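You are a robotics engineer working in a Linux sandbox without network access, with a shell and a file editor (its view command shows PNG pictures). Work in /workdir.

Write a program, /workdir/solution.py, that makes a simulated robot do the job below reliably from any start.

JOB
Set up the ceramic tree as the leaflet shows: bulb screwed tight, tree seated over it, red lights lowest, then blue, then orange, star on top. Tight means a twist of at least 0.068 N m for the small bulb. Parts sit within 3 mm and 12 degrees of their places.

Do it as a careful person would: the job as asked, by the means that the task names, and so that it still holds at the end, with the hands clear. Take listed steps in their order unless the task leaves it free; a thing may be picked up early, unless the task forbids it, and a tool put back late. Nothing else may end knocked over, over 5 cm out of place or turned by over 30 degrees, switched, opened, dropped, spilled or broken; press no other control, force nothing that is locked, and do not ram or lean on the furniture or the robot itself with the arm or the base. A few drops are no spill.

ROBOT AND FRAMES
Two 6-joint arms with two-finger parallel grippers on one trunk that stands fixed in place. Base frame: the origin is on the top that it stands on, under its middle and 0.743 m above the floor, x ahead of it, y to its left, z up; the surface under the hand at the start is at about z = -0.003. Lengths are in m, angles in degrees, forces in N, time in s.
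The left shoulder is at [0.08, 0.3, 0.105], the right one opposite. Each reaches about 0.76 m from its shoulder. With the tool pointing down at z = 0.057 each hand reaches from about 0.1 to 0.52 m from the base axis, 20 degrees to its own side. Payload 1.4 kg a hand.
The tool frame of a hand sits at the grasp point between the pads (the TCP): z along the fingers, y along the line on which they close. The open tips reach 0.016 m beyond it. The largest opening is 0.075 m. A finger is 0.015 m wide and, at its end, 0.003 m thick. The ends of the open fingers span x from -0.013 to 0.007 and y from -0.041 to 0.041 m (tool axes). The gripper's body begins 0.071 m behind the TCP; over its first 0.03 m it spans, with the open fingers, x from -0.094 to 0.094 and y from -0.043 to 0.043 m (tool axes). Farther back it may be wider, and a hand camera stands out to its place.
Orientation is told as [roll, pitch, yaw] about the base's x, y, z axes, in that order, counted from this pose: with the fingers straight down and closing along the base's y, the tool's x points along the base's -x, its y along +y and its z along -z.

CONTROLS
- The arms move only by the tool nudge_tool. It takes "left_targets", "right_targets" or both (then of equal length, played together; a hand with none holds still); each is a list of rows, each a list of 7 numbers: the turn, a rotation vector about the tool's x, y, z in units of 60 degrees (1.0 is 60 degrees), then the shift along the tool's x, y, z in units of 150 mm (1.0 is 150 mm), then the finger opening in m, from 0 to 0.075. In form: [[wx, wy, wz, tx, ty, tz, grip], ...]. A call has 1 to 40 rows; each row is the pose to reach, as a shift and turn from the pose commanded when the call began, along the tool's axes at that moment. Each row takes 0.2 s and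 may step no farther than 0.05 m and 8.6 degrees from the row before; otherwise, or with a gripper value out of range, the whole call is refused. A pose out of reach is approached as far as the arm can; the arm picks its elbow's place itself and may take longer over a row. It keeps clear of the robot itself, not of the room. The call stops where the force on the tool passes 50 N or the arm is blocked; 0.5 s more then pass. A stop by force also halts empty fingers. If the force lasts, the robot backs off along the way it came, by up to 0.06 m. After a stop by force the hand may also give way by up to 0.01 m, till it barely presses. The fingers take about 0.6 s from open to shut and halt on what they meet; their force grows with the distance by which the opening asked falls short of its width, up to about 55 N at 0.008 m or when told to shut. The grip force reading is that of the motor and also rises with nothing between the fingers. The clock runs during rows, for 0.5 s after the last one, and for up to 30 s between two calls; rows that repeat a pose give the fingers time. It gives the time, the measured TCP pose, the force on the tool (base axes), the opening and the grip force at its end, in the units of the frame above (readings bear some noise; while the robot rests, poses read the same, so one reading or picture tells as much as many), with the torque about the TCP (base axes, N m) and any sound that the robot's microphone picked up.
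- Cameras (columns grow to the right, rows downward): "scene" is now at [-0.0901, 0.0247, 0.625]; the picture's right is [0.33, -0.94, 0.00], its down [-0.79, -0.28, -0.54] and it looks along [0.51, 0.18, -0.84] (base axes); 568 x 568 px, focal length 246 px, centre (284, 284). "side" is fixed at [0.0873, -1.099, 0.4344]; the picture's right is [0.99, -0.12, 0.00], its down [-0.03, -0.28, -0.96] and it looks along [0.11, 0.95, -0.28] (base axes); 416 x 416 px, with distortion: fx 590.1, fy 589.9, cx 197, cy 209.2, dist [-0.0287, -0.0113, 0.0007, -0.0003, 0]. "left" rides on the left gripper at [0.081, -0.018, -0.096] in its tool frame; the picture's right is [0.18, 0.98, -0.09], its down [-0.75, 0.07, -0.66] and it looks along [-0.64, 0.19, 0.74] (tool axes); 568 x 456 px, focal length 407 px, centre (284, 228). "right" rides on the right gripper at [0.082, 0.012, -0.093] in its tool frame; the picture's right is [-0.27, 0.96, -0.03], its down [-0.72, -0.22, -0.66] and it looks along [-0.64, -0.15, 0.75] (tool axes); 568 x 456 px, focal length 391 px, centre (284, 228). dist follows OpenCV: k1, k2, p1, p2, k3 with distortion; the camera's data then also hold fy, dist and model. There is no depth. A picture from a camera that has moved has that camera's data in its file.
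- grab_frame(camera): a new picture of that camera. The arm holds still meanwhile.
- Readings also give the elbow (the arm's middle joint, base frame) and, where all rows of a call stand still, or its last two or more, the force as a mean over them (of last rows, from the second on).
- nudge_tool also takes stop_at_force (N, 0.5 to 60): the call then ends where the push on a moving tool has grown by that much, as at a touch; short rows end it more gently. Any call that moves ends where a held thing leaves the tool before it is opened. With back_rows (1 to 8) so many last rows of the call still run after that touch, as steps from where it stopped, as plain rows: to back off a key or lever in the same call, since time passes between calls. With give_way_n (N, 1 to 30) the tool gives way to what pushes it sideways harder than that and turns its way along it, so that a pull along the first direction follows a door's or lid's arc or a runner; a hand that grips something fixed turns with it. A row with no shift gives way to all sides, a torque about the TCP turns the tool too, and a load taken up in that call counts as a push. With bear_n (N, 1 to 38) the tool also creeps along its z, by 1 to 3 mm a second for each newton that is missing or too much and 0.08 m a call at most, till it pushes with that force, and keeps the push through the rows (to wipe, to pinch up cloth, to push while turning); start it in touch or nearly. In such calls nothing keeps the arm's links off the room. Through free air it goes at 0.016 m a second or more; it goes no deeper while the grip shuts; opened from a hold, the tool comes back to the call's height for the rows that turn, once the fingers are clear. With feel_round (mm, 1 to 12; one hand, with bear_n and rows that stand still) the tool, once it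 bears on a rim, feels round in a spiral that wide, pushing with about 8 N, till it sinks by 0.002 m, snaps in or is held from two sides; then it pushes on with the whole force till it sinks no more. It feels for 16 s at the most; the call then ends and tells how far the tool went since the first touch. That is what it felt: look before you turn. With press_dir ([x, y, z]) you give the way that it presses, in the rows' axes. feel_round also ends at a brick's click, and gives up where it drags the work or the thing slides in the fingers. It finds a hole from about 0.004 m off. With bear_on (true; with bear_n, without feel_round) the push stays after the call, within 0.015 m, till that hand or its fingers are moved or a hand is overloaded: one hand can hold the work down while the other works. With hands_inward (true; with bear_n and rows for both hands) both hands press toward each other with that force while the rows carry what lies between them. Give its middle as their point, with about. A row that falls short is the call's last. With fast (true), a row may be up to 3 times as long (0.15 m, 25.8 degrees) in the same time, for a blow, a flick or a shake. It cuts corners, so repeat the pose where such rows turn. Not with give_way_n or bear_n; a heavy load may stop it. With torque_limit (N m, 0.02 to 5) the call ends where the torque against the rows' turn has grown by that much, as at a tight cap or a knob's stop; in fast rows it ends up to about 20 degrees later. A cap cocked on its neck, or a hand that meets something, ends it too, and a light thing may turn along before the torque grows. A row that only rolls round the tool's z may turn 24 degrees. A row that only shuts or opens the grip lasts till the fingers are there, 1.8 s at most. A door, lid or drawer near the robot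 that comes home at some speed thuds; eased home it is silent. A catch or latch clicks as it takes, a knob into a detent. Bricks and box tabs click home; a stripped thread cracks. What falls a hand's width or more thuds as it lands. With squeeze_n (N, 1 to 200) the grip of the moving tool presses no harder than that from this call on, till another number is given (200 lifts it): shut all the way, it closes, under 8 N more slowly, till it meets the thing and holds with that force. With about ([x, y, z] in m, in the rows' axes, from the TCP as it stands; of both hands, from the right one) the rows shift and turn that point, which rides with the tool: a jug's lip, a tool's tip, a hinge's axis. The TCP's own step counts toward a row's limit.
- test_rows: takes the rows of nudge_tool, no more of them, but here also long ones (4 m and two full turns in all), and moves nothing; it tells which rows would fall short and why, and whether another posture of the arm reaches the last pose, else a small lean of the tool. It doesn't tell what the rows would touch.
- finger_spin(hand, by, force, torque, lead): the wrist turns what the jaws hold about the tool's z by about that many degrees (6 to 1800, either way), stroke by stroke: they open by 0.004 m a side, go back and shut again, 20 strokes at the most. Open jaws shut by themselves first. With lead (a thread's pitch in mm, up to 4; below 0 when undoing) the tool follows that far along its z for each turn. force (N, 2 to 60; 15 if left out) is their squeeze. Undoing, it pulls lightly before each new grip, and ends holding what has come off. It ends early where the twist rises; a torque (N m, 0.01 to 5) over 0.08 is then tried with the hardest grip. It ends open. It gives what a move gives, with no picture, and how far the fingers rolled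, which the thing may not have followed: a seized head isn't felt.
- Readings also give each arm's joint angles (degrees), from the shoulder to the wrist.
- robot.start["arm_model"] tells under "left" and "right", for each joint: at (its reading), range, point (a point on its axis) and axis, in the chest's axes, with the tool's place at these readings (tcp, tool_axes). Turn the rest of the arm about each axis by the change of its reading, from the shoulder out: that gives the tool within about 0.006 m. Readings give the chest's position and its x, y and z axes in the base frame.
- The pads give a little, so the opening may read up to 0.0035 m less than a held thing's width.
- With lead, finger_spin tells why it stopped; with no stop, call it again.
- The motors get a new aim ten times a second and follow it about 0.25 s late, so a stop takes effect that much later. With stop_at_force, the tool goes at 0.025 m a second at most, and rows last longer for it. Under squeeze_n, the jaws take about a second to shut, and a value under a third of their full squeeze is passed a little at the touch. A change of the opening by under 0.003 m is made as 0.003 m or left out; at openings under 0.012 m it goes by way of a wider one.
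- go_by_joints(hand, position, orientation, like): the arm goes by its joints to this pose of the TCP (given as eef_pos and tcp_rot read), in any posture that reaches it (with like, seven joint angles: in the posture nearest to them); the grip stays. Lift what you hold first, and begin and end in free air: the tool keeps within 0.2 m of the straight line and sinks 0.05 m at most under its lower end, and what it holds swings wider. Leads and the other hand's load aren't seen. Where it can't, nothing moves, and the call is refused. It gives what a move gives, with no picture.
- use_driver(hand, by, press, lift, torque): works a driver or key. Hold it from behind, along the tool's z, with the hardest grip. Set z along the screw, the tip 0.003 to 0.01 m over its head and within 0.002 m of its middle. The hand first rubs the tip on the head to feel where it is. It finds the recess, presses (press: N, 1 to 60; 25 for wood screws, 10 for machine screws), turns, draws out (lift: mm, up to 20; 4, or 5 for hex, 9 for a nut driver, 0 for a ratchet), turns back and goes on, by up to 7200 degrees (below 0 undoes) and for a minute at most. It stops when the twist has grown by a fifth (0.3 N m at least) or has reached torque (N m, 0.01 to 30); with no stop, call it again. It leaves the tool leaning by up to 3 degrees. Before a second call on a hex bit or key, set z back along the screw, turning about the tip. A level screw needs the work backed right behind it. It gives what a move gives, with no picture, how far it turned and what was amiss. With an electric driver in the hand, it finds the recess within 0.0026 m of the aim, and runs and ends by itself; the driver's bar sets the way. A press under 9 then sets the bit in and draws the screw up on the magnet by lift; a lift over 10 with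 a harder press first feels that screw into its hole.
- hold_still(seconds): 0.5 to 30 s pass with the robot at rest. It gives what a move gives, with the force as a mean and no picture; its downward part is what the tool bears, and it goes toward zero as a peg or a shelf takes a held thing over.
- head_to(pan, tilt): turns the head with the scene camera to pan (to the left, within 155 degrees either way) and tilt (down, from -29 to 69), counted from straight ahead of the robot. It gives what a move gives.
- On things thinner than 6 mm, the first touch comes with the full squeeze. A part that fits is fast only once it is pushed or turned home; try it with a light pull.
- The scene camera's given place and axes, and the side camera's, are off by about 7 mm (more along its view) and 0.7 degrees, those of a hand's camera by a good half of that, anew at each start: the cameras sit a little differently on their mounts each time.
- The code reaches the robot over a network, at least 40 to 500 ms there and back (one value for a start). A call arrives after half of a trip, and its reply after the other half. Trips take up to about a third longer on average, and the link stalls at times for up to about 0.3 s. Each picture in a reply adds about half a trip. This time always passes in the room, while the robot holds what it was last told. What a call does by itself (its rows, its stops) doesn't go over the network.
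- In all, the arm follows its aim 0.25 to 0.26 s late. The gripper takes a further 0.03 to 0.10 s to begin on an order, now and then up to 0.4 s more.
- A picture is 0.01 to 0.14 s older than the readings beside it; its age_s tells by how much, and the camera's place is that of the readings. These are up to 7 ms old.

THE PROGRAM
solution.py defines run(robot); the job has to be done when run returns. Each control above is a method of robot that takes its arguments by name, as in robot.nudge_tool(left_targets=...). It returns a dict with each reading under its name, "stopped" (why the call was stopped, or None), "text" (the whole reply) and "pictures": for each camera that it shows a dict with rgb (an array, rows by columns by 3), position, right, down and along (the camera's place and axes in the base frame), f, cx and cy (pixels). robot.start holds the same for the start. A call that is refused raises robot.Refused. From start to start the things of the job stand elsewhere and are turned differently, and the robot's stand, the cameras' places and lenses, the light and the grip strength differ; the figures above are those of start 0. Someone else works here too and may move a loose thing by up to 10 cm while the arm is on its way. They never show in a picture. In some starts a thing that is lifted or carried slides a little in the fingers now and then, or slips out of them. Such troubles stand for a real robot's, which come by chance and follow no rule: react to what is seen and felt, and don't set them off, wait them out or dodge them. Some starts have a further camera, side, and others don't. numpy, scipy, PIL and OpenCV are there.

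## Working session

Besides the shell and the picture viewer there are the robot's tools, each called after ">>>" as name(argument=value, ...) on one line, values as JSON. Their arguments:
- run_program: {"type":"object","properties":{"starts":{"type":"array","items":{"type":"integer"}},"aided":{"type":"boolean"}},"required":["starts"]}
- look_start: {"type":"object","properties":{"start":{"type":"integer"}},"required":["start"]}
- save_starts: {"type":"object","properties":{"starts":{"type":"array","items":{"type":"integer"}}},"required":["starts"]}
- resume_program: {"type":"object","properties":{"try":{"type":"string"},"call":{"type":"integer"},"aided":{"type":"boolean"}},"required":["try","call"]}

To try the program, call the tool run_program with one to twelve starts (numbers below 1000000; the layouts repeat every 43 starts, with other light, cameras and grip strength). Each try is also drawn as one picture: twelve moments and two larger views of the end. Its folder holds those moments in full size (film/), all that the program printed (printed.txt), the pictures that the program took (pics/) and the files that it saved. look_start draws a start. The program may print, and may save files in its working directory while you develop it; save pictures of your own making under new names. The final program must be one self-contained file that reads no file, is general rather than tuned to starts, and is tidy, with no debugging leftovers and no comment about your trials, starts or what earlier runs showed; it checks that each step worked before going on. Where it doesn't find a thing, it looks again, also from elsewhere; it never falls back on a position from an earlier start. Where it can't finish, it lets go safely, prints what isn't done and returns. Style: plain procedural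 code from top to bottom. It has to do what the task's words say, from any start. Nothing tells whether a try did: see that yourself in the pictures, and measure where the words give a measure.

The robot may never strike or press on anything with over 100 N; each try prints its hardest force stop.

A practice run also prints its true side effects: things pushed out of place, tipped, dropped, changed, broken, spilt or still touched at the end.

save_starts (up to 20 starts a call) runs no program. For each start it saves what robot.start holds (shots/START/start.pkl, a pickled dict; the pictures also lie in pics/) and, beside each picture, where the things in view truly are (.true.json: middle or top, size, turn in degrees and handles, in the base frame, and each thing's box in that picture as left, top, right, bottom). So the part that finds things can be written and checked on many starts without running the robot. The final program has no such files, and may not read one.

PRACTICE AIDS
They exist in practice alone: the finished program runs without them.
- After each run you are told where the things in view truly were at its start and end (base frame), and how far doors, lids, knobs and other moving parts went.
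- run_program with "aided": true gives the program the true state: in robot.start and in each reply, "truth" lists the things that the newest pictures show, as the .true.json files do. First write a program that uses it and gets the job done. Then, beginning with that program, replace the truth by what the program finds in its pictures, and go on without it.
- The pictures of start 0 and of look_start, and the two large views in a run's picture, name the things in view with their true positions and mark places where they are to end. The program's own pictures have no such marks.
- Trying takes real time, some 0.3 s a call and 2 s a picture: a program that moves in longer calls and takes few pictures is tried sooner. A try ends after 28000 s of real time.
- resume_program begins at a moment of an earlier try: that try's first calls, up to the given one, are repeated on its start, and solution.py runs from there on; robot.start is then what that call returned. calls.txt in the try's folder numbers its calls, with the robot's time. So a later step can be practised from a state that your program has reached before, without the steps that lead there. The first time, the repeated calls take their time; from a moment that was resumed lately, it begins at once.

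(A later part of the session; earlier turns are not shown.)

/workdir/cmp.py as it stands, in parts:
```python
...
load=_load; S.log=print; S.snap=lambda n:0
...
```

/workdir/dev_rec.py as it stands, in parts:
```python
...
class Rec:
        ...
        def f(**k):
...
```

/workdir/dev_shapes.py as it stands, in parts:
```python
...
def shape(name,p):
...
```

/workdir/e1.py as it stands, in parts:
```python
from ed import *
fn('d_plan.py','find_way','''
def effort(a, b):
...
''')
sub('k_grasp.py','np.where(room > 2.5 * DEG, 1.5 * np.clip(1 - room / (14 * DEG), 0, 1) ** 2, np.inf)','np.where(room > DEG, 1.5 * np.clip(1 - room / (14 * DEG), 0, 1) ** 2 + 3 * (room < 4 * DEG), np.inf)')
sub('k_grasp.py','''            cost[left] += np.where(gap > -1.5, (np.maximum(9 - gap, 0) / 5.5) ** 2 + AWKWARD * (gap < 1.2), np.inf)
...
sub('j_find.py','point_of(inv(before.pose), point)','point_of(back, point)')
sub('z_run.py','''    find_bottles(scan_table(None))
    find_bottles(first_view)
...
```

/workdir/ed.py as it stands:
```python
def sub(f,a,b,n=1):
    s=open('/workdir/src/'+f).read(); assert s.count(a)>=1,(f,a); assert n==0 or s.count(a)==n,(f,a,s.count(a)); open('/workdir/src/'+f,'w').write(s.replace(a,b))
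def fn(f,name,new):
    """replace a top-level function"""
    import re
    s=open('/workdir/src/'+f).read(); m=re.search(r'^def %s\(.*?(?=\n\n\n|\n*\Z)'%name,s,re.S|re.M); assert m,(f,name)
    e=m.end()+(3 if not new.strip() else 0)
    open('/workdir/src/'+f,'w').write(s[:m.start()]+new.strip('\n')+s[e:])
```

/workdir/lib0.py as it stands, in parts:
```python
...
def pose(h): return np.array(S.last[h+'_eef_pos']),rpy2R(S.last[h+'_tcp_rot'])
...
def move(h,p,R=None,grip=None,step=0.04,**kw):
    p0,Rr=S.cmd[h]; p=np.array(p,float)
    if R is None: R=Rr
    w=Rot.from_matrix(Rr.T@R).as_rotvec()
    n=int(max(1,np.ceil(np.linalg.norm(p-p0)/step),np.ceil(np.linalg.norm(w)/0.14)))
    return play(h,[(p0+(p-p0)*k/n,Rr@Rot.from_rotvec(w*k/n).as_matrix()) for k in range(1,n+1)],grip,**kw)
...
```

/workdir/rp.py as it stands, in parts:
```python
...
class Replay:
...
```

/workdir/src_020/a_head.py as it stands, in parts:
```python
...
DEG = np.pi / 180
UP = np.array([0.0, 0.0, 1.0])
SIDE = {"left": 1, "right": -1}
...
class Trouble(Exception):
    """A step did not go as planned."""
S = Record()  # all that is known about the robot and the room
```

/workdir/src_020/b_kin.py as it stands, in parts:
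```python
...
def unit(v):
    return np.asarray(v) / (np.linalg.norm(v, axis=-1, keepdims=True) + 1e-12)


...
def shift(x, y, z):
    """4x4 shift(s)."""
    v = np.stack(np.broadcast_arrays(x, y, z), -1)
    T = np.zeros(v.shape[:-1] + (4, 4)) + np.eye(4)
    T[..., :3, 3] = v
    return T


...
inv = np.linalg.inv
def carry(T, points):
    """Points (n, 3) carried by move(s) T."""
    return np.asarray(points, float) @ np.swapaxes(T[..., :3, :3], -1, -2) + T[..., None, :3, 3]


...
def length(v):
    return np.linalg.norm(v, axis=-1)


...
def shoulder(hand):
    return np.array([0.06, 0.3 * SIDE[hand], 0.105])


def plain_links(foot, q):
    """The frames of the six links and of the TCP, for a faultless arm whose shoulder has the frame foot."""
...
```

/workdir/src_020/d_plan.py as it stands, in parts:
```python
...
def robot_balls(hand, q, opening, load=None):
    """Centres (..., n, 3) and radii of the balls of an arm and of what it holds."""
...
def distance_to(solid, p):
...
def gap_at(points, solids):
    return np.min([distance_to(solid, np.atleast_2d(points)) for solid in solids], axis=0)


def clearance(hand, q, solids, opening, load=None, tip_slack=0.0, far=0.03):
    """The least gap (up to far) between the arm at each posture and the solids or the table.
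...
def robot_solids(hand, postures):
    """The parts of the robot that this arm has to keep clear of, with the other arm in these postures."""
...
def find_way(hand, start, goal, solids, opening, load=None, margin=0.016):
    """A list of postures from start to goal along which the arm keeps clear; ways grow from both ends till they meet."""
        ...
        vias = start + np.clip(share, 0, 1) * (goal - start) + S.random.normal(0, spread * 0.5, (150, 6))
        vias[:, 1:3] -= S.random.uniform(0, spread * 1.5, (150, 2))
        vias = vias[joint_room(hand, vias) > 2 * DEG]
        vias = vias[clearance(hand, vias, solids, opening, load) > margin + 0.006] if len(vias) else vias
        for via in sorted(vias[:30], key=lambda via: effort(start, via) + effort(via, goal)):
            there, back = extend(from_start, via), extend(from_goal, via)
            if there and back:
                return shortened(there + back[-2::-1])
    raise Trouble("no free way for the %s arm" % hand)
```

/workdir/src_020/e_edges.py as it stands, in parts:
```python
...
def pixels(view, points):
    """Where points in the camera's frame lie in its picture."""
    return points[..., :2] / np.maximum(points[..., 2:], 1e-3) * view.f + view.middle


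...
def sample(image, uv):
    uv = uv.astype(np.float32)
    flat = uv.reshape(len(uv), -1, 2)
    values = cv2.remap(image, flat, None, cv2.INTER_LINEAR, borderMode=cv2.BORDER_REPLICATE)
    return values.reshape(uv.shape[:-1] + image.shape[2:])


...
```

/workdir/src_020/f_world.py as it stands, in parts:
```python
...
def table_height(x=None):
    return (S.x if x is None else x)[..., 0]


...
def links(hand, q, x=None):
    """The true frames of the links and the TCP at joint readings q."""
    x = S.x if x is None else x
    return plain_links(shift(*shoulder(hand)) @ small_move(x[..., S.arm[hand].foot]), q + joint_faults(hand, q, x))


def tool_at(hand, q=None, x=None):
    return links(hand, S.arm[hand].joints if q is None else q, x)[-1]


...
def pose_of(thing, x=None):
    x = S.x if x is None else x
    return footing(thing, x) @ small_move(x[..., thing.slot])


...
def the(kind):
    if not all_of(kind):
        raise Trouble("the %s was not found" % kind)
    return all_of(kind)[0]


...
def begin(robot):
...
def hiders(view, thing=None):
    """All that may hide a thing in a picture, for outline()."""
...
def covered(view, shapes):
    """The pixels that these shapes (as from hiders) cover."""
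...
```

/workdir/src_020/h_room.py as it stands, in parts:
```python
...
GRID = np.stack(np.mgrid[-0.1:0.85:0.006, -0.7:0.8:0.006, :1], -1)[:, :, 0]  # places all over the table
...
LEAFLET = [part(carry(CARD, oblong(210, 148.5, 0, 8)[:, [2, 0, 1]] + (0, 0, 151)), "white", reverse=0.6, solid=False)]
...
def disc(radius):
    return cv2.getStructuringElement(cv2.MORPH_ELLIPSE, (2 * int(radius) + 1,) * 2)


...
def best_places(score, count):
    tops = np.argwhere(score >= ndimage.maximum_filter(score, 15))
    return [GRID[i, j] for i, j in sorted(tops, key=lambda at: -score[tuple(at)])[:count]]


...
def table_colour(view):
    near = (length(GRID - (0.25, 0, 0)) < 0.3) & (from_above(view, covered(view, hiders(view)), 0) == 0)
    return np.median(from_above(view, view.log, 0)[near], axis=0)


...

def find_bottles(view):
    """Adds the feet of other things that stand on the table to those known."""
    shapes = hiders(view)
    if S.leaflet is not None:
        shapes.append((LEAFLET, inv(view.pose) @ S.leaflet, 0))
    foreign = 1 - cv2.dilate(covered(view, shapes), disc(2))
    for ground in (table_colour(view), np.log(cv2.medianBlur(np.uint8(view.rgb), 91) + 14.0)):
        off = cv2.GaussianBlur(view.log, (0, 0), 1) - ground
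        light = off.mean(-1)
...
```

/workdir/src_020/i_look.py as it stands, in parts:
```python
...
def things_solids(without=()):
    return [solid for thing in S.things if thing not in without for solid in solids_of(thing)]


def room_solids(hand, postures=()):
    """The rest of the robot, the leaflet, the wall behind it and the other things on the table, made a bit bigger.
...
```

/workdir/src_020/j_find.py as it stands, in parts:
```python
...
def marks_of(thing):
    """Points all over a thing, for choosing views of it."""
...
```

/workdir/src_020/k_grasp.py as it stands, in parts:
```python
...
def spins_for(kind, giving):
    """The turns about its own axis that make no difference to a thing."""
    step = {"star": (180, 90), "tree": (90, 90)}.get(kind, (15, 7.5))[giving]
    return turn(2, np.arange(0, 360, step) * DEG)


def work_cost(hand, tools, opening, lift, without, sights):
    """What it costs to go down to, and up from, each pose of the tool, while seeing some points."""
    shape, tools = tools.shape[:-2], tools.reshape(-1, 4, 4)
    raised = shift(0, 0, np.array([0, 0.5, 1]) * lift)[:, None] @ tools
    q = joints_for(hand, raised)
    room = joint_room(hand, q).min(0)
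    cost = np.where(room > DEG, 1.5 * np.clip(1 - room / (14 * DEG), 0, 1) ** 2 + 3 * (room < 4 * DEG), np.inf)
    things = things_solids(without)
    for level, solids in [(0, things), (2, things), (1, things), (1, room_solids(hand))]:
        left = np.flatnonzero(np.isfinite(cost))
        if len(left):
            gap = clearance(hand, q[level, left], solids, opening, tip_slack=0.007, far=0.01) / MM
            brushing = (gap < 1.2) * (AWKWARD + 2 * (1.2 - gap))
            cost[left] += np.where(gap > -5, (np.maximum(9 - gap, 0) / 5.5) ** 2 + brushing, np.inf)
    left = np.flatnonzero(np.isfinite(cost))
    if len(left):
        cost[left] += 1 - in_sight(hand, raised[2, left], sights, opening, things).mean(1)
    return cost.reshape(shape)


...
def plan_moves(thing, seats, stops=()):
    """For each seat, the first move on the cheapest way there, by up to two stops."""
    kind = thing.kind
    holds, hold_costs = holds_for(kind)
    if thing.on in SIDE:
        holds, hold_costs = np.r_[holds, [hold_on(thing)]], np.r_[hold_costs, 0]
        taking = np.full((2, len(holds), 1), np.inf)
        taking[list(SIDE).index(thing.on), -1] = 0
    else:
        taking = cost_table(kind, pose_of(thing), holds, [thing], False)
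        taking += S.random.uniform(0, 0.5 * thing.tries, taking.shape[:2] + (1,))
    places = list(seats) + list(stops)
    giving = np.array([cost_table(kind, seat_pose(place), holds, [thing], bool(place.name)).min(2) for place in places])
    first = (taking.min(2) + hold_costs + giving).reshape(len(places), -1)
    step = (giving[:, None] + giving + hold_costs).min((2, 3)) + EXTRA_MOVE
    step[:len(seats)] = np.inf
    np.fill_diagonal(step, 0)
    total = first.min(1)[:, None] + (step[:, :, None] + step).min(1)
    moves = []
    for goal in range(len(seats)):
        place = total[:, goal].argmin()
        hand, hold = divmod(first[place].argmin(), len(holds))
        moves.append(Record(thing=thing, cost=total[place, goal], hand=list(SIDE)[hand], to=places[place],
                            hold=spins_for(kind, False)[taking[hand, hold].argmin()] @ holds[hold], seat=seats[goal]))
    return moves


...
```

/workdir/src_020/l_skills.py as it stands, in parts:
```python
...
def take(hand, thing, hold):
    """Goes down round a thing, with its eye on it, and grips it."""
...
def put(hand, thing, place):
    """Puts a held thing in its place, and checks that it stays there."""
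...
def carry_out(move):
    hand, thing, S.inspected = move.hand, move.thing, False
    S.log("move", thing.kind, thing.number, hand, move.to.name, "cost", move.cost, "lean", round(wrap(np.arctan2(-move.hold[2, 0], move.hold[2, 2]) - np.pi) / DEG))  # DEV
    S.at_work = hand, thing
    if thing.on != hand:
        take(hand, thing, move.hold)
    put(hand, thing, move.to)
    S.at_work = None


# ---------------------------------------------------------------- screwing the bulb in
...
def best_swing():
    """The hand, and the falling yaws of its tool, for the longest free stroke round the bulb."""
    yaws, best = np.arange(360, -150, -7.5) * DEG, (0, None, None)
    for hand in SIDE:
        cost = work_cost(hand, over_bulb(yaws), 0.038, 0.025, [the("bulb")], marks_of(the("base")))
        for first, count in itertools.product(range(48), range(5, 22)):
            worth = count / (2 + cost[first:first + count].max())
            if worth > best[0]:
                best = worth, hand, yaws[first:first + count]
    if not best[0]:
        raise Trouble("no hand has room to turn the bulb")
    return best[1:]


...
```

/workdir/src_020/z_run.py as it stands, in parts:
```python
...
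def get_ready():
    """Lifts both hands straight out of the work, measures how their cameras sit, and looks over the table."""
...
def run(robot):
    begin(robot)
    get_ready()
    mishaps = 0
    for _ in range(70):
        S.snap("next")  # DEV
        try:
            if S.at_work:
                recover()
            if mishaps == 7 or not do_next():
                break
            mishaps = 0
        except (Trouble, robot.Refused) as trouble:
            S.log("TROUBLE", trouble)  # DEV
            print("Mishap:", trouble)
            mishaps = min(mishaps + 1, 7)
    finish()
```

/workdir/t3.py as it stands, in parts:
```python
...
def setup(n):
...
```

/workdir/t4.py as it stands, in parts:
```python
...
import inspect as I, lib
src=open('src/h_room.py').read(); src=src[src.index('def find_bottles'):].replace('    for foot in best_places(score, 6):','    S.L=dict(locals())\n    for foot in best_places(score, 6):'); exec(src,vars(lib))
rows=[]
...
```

View /workdir/view/a.png

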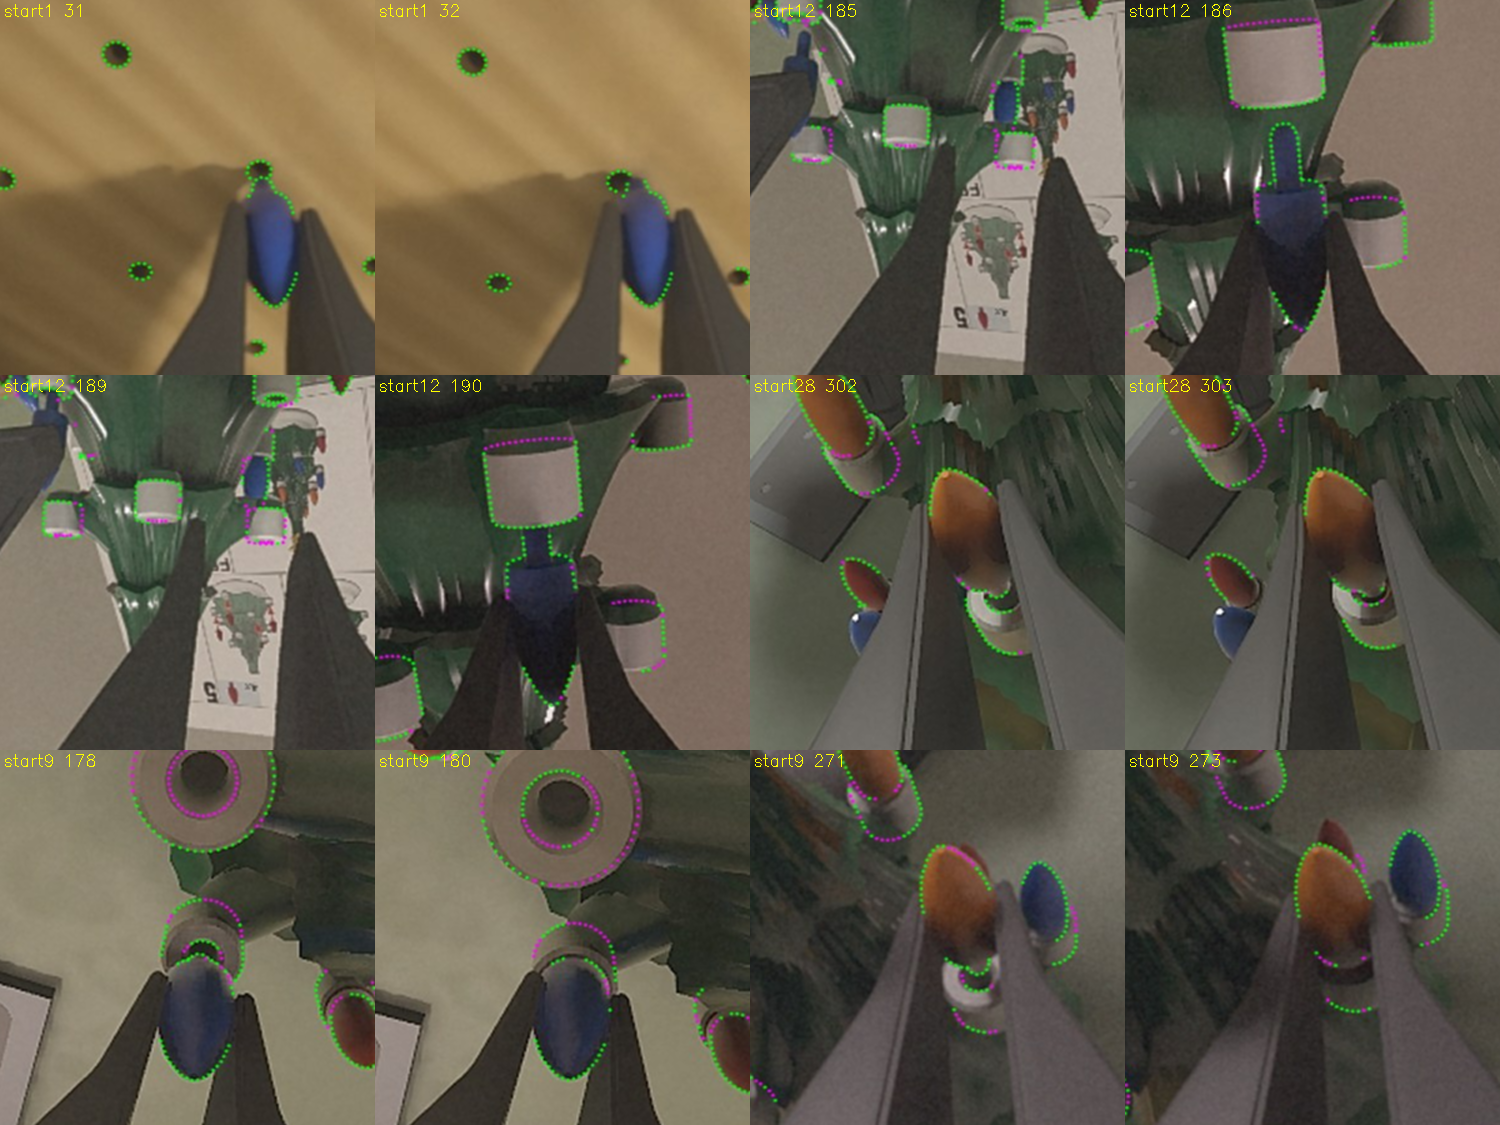

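```bash
cd /workdir && cat rp.py | head -60; cat ed.py; sed -n 1,75p src/f_world.py
```

```text
# replay a recorded try through the current code (replies in order, whatever was asked)
from cmp import *
def raw(d):
    if os.path.exists(f'runs/{d}/rec.pkl'): return pickle.load(open(f'runs/{d}/rec.pkl','rb'))
    f=open(f'runs/{d}/rec.bin','rb'); L=[]
    try:
        while 1: L.append(pickle.load(f))
    except (EOFError,pickle.UnpicklingError): return L[0],L[1:]
def records(d):
    st,L=raw(d)
    for n,k,o in L:
        if isinstance(o,dict):
            for p in (o.get('pictures') or {}).values(): p['rgb']=cv2.imdecode(p['rgb'],1)
    return st,L
def pics(d): return [next(iter(o['pictures'].values())) for n,k,o in records(d)[1] if isinstance(o,dict) and o.get('pictures')]
def gam(p): return np.ascontiguousarray((255*(p['rgb'][...,::-1]/255)**0.75).astype(np.uint8))
class Done(Exception): pass
class Replay:
    class Refused(Exception): pass
    def __init__(s,d,skip=0): s.start,s.L=records(d); s.i=skip
    def __getattr__(s,n):
        def f(**k):
            if s.i>=len(s.L): raise Done()
            if n!='grab_frame' and s.L[s.i][0]=='grab_frame': return s.last
            while n=='grab_frame' and s.L[s.i][0]!=n:
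                s.last=note(s.L[s.i][2]); s.i+=1
                if s.i>=len(s.L): raise Done()
            o=s.L[s.i][2]; s.i+=1
            if isinstance(o,str): raise s.Refused(o)
            if n!='grab_frame': s.last=o
            return o
        return f
def walk(d,skip=0):
    """yields the hand before each picture, with the joints noted"""
    R=Replay(d,skip); S.robot=R; k=0
    while R.i<len(R.L):
        n,a,o=R.L[R.i]
        if n=='grab_frame':
            k+=1; i=R.i; yield k,a['camera']; R.i=i+1
        else:
            R.i+=1
            if isinstance(o,dict) and 'left_eef_pos' in o: note(o)
def sub(f,a,b,n=1):
    s=open('/workdir/src/'+f).read(); assert s.count(a)>=1,(f,a); assert n==0 or s.count(a)==n,(f,a,s.count(a)); open('/workdir/src/'+f,'w').write(s.replace(a,b))
def fn(f,name,new):
    """replace a top-level function"""
    import re
    s=open('/workdir/src/'+f).read(); m=re.search(r'^def %s\(.*?(?=\n\n\n|\n*\Z)'%name,s,re.S|re.M); assert m,(f,name)
    e=m.end()+(3 if not new.strip() else 0)
    open('/workdir/src/'+f,'w').write(s[:m.start()]+new.strip('\n')+s[e:])

# ---------------------------------------------------------------- what is where
# One Kalman filter holds the faults of the arms and cameras, the table's height, the size of the set
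# and the pose of each thing. Every outline that is found in a picture improves all of them.

LANDMARKS = ("base", "tree", "board")
AWAY = shift(-5, 0, 0)
DRIFT = np.array([0.12, 0.1, 0.1, 0.15, 0.15, 0.2]) * DEG  # joint faults that change with the posture


def new_unknowns(spread, mean=0.0):
    slot = len(S.x) + np.arange(len(spread))
    S.x = np.r_[S.x, np.zeros(len(spread)) + mean]
    S.P = np.pad(S.P, (0, len(spread)))
    S.P[slot, slot] = np.square(spread)
    return slot


def with_changes():
    """The unknowns, followed by copies with each one changed a little."""
    return S.x + 1e-6 * np.eye(len(S.x) + 1, len(S.x), -1)


def pose_slopes(poses):
    """How a pose, worked out for with_changes(), moves in its own frame with each unknown."""
    return move_size(inv(poses[0]) @ poses[1:]).T / 1e-6


def learn(slopes, told, pull):
    """Takes in a measurement, given as its information matrix and that times its miss."""
    gain = S.P @ slopes.T @ inv(np.eye(len(told)) + told @ slopes @ S.P @ slopes.T)
    S.x = S.x + gain @ pull
    S.P = S.P - gain @ told @ slopes @ S.P
    S.P = (S.P + S.P.T) / 2


def assume_zero(values, spread):
    """Takes in that some values, worked out for with_changes(), are about zero."""
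    told = np.eye(values.shape[1]) / np.square(spread)
    learn((values[1:] - values[0]).T / 1e-6, told, -told @ values[0])


def table_height(x=None):
    return (S.x if x is None else x)[..., 0]


def size(x=None):
    return (S.x if x is None else x)[..., 1]


def joint_faults(hand, q, x):
    """How far the joints truly are from their readings q."""
    arm, load = S.arm[hand], joint_loads(q, S.arm[hand].weight)
    return (x[..., arm.offset] + x[..., arm.drift] + x[..., arm.gain] * q + x[..., arm.sag] * load
            + x[..., arm.hang] * np.tanh(load / 0.1) + x[..., arm.play] * arm.last_way)


def links(hand, q, x=None):
    """The true frames of the links and the TCP at joint readings q."""
    x = S.x if x is None else x
    return plain_links(shift(*shoulder(hand)) @ small_move(x[..., S.arm[hand].foot]), q + joint_faults(hand, q, x))


def tool_at(hand, q=None, x=None):
    return links(hand, S.arm[hand].joints if q is None else q, x)[-1]


def joints_for(hand, T):
    """The joint readings at which the TCP truly has pose(s) T."""
    true = q = plain_joints(shift(*shoulder(hand)) @ small_move(S.x[S.arm[hand].foot]), T)
    for _ in range(3):
        q = true - joint_faults(hand, q, S.x)
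    return q
```

```bash
cd /workdir && python - <<'EOF'
from ed import *
fn('h_room.py','find_bottles','''
def unlike(view, ground):
    """For each pixel, from 0 to 1, how surely it differs from a ground colour by more than a shadow."""
    off = cv2.GaussianBlur(view.log, (0, 0), 1) - ground
    light = off.mean(-1)
    tint = length(off - light[..., None]) / (0.08 + 0.07 * np.abs(light))
    return np.clip(np.max([tint, light / 0.27, -light / 0.8], axis=0) * 2 - 1.3, 0, 1)


def find_bottles(view):
    """Adds the feet of other things that stand on the table to those known."""
    shapes = hiders(view)
    if S.leaflet is not None:
        shapes.append((LEAFLET, inv(view.pose) @ S.leaflet, 0))
    no_table = unlike(view, table_colour(view)) * (1 - cv2.dilate(covered(view, shapes), disc(2)))
    foreign = np.minimum(no_table, unlike(view, np.log(cv2.medianBlur(np.uint8(view.rgb), 91) + 14.0)))
    feet = GRID.reshape(-1, 1, 3) + UP * table_height()
    away = unit((feet - view.pose[:3, 3]) * (1, 1, 0))
    across, column = np.cross(UP, away), feet + UP * np.linspace(0.01, 0.11, 6)[:, None]

    def at(image, points):
        uv = np.swapaxes(pixels(view, carry(inv(view.pose), points)), 0, 1).reshape(-1, GRID.shape[1], 2)
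        return sample(image.astype(np.float32), uv).reshape(-1, *GRID.shape[:2], *image.shape[2:])

    def side(radius):
        inner, outer = (at(view.log, column + across * (radius + step)) for step in (-0.006, 0.006))
        return np.minimum(length(inner - outer) / 0.35, 1).mean(0)

    sides = np.max([np.sqrt(side(r) * side(-r)) for r in (0.02, 0.027, 0.034, 0.042, 0.05)], axis=0)
    body = np.mean([at(foreign, column + across * r).mean(0) for r in (-0.012, 0, 0.012)], axis=0)
    before = at(foreign, feet - away * np.array([0.045, 0.06, 0.075])[:, None]).mean(0)
    arc = np.linspace(-110, 110, 12)[:, None] * DEG
    around = at(no_table, feet + 0.06 * (across * np.sin(arc) - away * np.cos(arc))).mean(0)
    score = sides * body * (1 - before) * (length(GRID) > 0.25)
    score *= gap_at(feet[:, 0], things_solids()).reshape(score.shape) > 0.08
    for hand in SIDE:
        score *= length((GRID - shoulder(hand))[..., :2]) > 0.13
    if S.leaflet is not None:
        score *= carry(inv(S.leaflet), GRID)[..., 0] < 0.2
    for foot in best_places(score, 6):
        near = [length((foot - other)[:2]) < 0.04 for other in S.bottles]
        if score[length(GRID - foot) < 1e-6][0] > 0.42 and not any(near):
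            S.bottles.append(foot + UP * table_height())
            S.dbg.append((foot, score[length(GRID - foot) < 1e-6][0], around[length(GRID - foot) < 1e-6][0]))
''')
EOF
cat > t14.py <<'EOF'
from t3 import *
def show(n): print(n,' '.join('(%.0f,%.0f s%.0f r%.0f d%.0f)'%(f[0]*100,f[1]*100,s*100,a*100,100*min(length((f-shoulder(h))[:2]) for h in SIDE)) for f,s,a in S.dbg))
if len(sys.argv)<2:
  for n in range(30):
    if n==22: continue
    st,v=setup(n); S.dbg=[]; find_bottles(v); show(n)
for d in sorted(glob.glob('runs/%s_*'%(sys.argv+['020'])[1])):
    R=Replay(d[5:]); S.fits=[]; S.log=lambda *a:0; S.dbg=[]; begin(R); get_ready(); show(d)
EOF
export OMP_NUM_THREADS=1 OPENBLAS_NUM_THREADS=1; ls /tmp/lm*.pkl | wc -l; time python t14.py
```

```text
29
0 
1 (12,57 s90 r0 d27) (14,-41 s84 r51 d13) (53,-17 s71 r0 d49) (24,-67 s46 r62 d41) (21,-60 s46 r62 d34) (19,-55 s46 r62 d28)
2 
3 
4 
5 (8,60 s85 r1 d30) (14,69 s66 r43 d40)
6 (19,66 s90 r0 d38)
7 (64,-12 s62 r3 d61) (48,-9 s54 r0 d47)
8 (25,68 s83 r0 d43)
9 (17,57 s81 r0 d29)
10 (58,-22 s83 r0 d52)
11 (34,75 s97 r0 d53) (5,79 s60 r49 d49) (-0,61 s60 r43 d32)
12 
13 
14 (44,-29 s49 r0 d38)
15 (34,-13 s100 r0 d33) (58,-18 s59 r72 d54)
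16 (57,-2 s99 r0 d59) (-3,61 s99 r11 d32) (12,69 s86 r0 d39)
17 
18 
19 (11,51 s71 r2 d21) (12,60 s63 r45 d31)
20 (64,-27 s77 r10 d58) (77,-36 s75 r42 d71) (71,-31 s56 r16 d65) (39,70 s53 r7 d52) (45,74 s50 r12 d59)
21 (3,75 s70 r8 d45) (66,79 s50 r29 d77)
23 (61,51 s75 r0 d59) (5,49 s70 r13 d19)
24 
25 (6,52 s97 r1 d22) (56,-19 s97 r0 d51)
26 
27 (76,21 s98 r0 d71)
28 (25,-60 s67 r50 d35) (26,-68 s64 r100 d43) (15,-54 s53 r70 d26)
29 
runs/020_start1 (53,-17 s71 r0 d49) (51,64 s64 r1 d57) (12,57 s91 r0 d27) (14,-41 s83 r55 d13) (19,-55 s46 r58 d28) (24,-67 s46 r58 d41) (21,-60 s46 r57 d34) (60,-18 s52 r5 d55)
runs/020_start12 
runs/020_start24 (61,37 s95 r0 d56) (48,59 s78 r0 d51)
runs/020_start28 (15,-54 s86 r68 d26) (22,-54 s63 r60 d29) (25,-66 s58 r100 d41) (24,-59 s68 r45 d34)
runs/020_start46 (59,27 s95 r0 d53)
runs/020_start9 (19,55 s57 r0 d28) (-10,28 s51 r70 d16)
real	0m56.983s
user	0m56.387s
sys	0m2.456s
```

```bash
cd /workdir && python - <<'EOF'
from ed import *
sub('h_room.py','''            S.dbg.append((foot, score[length(GRID - foot) < 1e-6][0], around[length(GRID - foot) < 1e-6][0]))\n''','')
sub('h_room.py','(1 - before) * (length(GRID) > 0.25)','(1 - before) * (around < 0.33) * (length(GRID) > 0.25)')
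sub('h_room.py','[..., :2]) > 0.13','[..., :2]) > 0.155')
EOF
grep '!!' runs/020*/log.txt | cut -c1-420
cat > t13.py <<'EOF'
from rp import *
load('runs/020_start28/snap_0145.pkl')
hand='right'; arm=S.arm[hand]
for h in SIDE: print(h,(S.arm[h].joints/DEG).round(),tool_at(h)[:3,3], len(S.arm[h].busy))
sol=robot_solids(hand,[S.arm['left'].joints])
np.set_printoptions(precision=3)
print('self',clearance(hand,arm.joints,[],arm.opening,far=.1))
c,r=robot_balls(hand,arm.joints,arm.opening)
for k,s in enumerate(sol):
    g=distance_to(s,c)-r
    if g.min()<0.06: print(k,s[0],s[1].round(3),g.min(),g.argmin(),c[g.argmin()])
print([links(hand,arm.joints)[k][:3,3] for k in range(7)])
print([plain_links(shift(*shoulder(hand)),arm.joints)[k][:3,3] for k in range(7)])
EOF
python t13.py; grep -n "move bulb" runs/020_start28/log.txt; sed -n '/move bulb 210 right (/,+14p' runs/020_start28/log.txt | head -8 | cut -c1-200
```

```text
runs/020_start28/log.txt:137 359s p50 !! nudge_tool None right hand out of reach, approached as far as the arm can: row 2 (row 2: the arm would meet the robot's body; short by 0.004 m and 0.0 degrees)|right joints allow a turn about the tool's z of: [20.0, -90.0]
runs/020_start28/log.txt:144 365s p52 !! nudge_tool None right hand out of reach, approached as far as the arm can: row 1 (row 1: the arm would meet the robot's body; short by 0.004 m and 1.0 degrees)|right joints allow a turn about the tool's z of: [10.0, -90.0]
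left [ 26. -40. 100.  50.   1.   0.] [0.28 0.4  0.36] 0
right [82. 47. 59. 49. 50. 57.] [0.24 0.22 0.08] 0
self [0.037]
1 rod [-0.064  0.     0.345] 0.05996419251644352 3 [ 0.086 -0.084  0.284]
3 cone [0.06 0.3  0.05] 0.026952375181338376 84 [0.108 0.206 0.063]
4 box [0.06 0.3  0.  ] -0.00010339781867583706 84 [0.108 0.206 0.063]
6 rod [0.003 0.277 0.204] 0.022152555129740334 11 [0.14  0.254 0.237]
11 rod [0.167 0.355 0.355] 0.026471639244608616 11 [0.14  0.254 0.237]
[array([ 0.055, -0.296,  0.105]), array([ 0.058, -0.276,  0.105]), array([ 0.086, -0.084,  0.284]), array([0.125, 0.165, 0.275]), array([0.131, 0.196, 0.208]), array([0.131, 0.196, 0.208]), array([0.24 , 0.216, 0.077])]
[array([ 0.06 , -0.3  ,  0.105]), array([ 0.063, -0.28 ,  0.105]), array([ 0.09 , -0.09 ,  0.286]), array([0.127, 0.159, 0.28 ]), array([0.131, 0.191, 0.214]), array([0.131, 0.191, 0.214]), array([0.239, 0.214, 0.081])]
26:111 324s p41 move bulb 210 right ('bulb', 0) cost 2.24 lean -60
38:147 371s p52 move bulb 210 right ('bulb', 0) cost 0 lean -53
111 324s p41 move bulb 210 right ('bulb', 0) cost 2.24 lean -60
121 335s p45 take bulb 210 miss [-0.7,0.4,0.1,0.1,0.4,-0.2]
122 337s p45   width 22.4 24.2 force 12.9
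127 349s p46 no watch no place to look from
134 355s p49   bring bulb 10 [1.4,-0.9,0.7] slip [-0.6,-0.0,0.0,-0.1,-0.3,0.1] [0.6,-3.6,-0.5] 
136 357s p50   bring bulb 10 [0.4,-0.2,0.2] slip [-0.6,-0.0,-0.0,-0.0,-0.3,0.1] [0.0,-0.2,0.5] 
137 359s p50 !! nudge_tool None right hand out of reach, approached as far as the arm can: row 2 (row 2: the arm would meet the robot's body; short by 0.004 m and 0.0 degrees)|right joints allow a tur
139 359s p51   bring bulb 4 [-0.1,-0.3,-2.1] slip [-0.6,-0.0,-0.0,0.0,-0.3,0.0] [-0.2,0.0,0.0] 
```

```bash
cd /workdir && grep -n "tries" src/*.py | cut -c1-170 && python - <<'EOF'
from ed import *
sub('k_grasp.py','(1, things), (1, room_solids(hand))]','(1, things), (0, room_solids(hand))]')
sub('k_grasp.py','''        taking += S.random.uniform(0, 0.5 * thing.tries, taking.shape[:2] + (1,))
''','''        tools = pose_of(thing) @ spins_for(kind, False) @ holds[:, None]
        for hand, tool in thing.failed:  # what went wrong before is not tried again so soon
            taking[list(SIDE).index(hand)] += 2 * np.exp(-((tools - tool)[..., :3, :3] ** 2).sum((-1, -2)) / 0.8)
''')
sub('l_skills.py','''    if thing.on != hand:
        take(hand, thing, move.hold)
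    put(hand, thing, move.to)
    S.at_work = None
''','''    if thing.on != hand:
        thing.failed.append((hand, pose_of(thing) @ move.hold))  # until it is done
        take(hand, thing, move.hold)
    put(hand, thing, move.to)
    S.at_work, thing.failed = None, thing.failed[:-1]
''')
sub('l_skills.py','''marks_of(the("base")))
        for first''','''marks_of(the("base")))
        cost += S.random.uniform(0, the("bulb").tries)
        for first''')
sub('f_world.py','tries=0','tries=0, failed=[]')
sub('d_plan.py','''    raise Trouble("no free way for the %s arm" % hand)''','''    if margin > 0.01:
        return find_way(hand, start, goal, solids, opening, load, 0.007)
    raise Trouble("no free way for the %s arm" % hand)''')
sub('z_run.py','range(70)','range(110)')
sub('z_run.py','mishaps == 7','mishaps == 9')
sub('z_run.py','mishaps + 1, 7','mishaps + 1, 9')
EOF
export OMP_NUM_THREADS=1 OPENBLAS_NUM_THREADS=1; ./mk.sh; (python dry.py 1 | tail -3 &  python dry.py 28 | tail -3; wait)
```

```text
src/f_world.py:152:    thing = Record(kind=kind, slot=free_slot(), tries=0, misses=0, sure=True, checked=True)
src/g_move.py:111:def edge_to(hand, goal, point, within, degrees=1.5, tries=5, free=True):
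src/g_move.py:114:    for attempt in range(tries + 1):
src/g_move.py:116:        if length(misses[0]) < 1 or attempt == tries:
src/k_grasp.py:123:        taking += S.random.uniform(0, 0.5 * thing.tries, taking.shape[:2] + (1,))
src/k_grasp.py:145:    return sorted(chosen, key=lambda move: min(move.cost, 7) + 2 * move.thing.tries)
src/l_skills.py:166:    if place.on and (kind == "tree" or level_view or thing.tries):
src/z_run.py:98:    thing.tries += 1
src/z_run.py:136:    """After a mishap with a thing that is still held: tries once more to seat it, or sets it down to begin anew."""
src/z_run.py:139:    if thing.kind == due != "tree" and thing.tries % 3 and thing.misses < MISSES and seats[0].on.misses < 2:
1 cpu 58 things 17 moves buR-11 buL3 trL0 reR1 reL1 reL3 reL3 blL1 blL1 blR1 blL2 orL1 orR1 orL1 orR-5 orL2 stL0 | nowatch 1 | The tree is set up.
28 cpu 81 things 17 moves buR3 reL-1 orR-1 trR2 reL1 reL1 reL2 reR-5 reR2 blL1 blL1 blR1 blR-4 blR1 orR1 orR1 orL1 orL-5 orR2 stL0 | nowatch 2 | The tree is set up.
```

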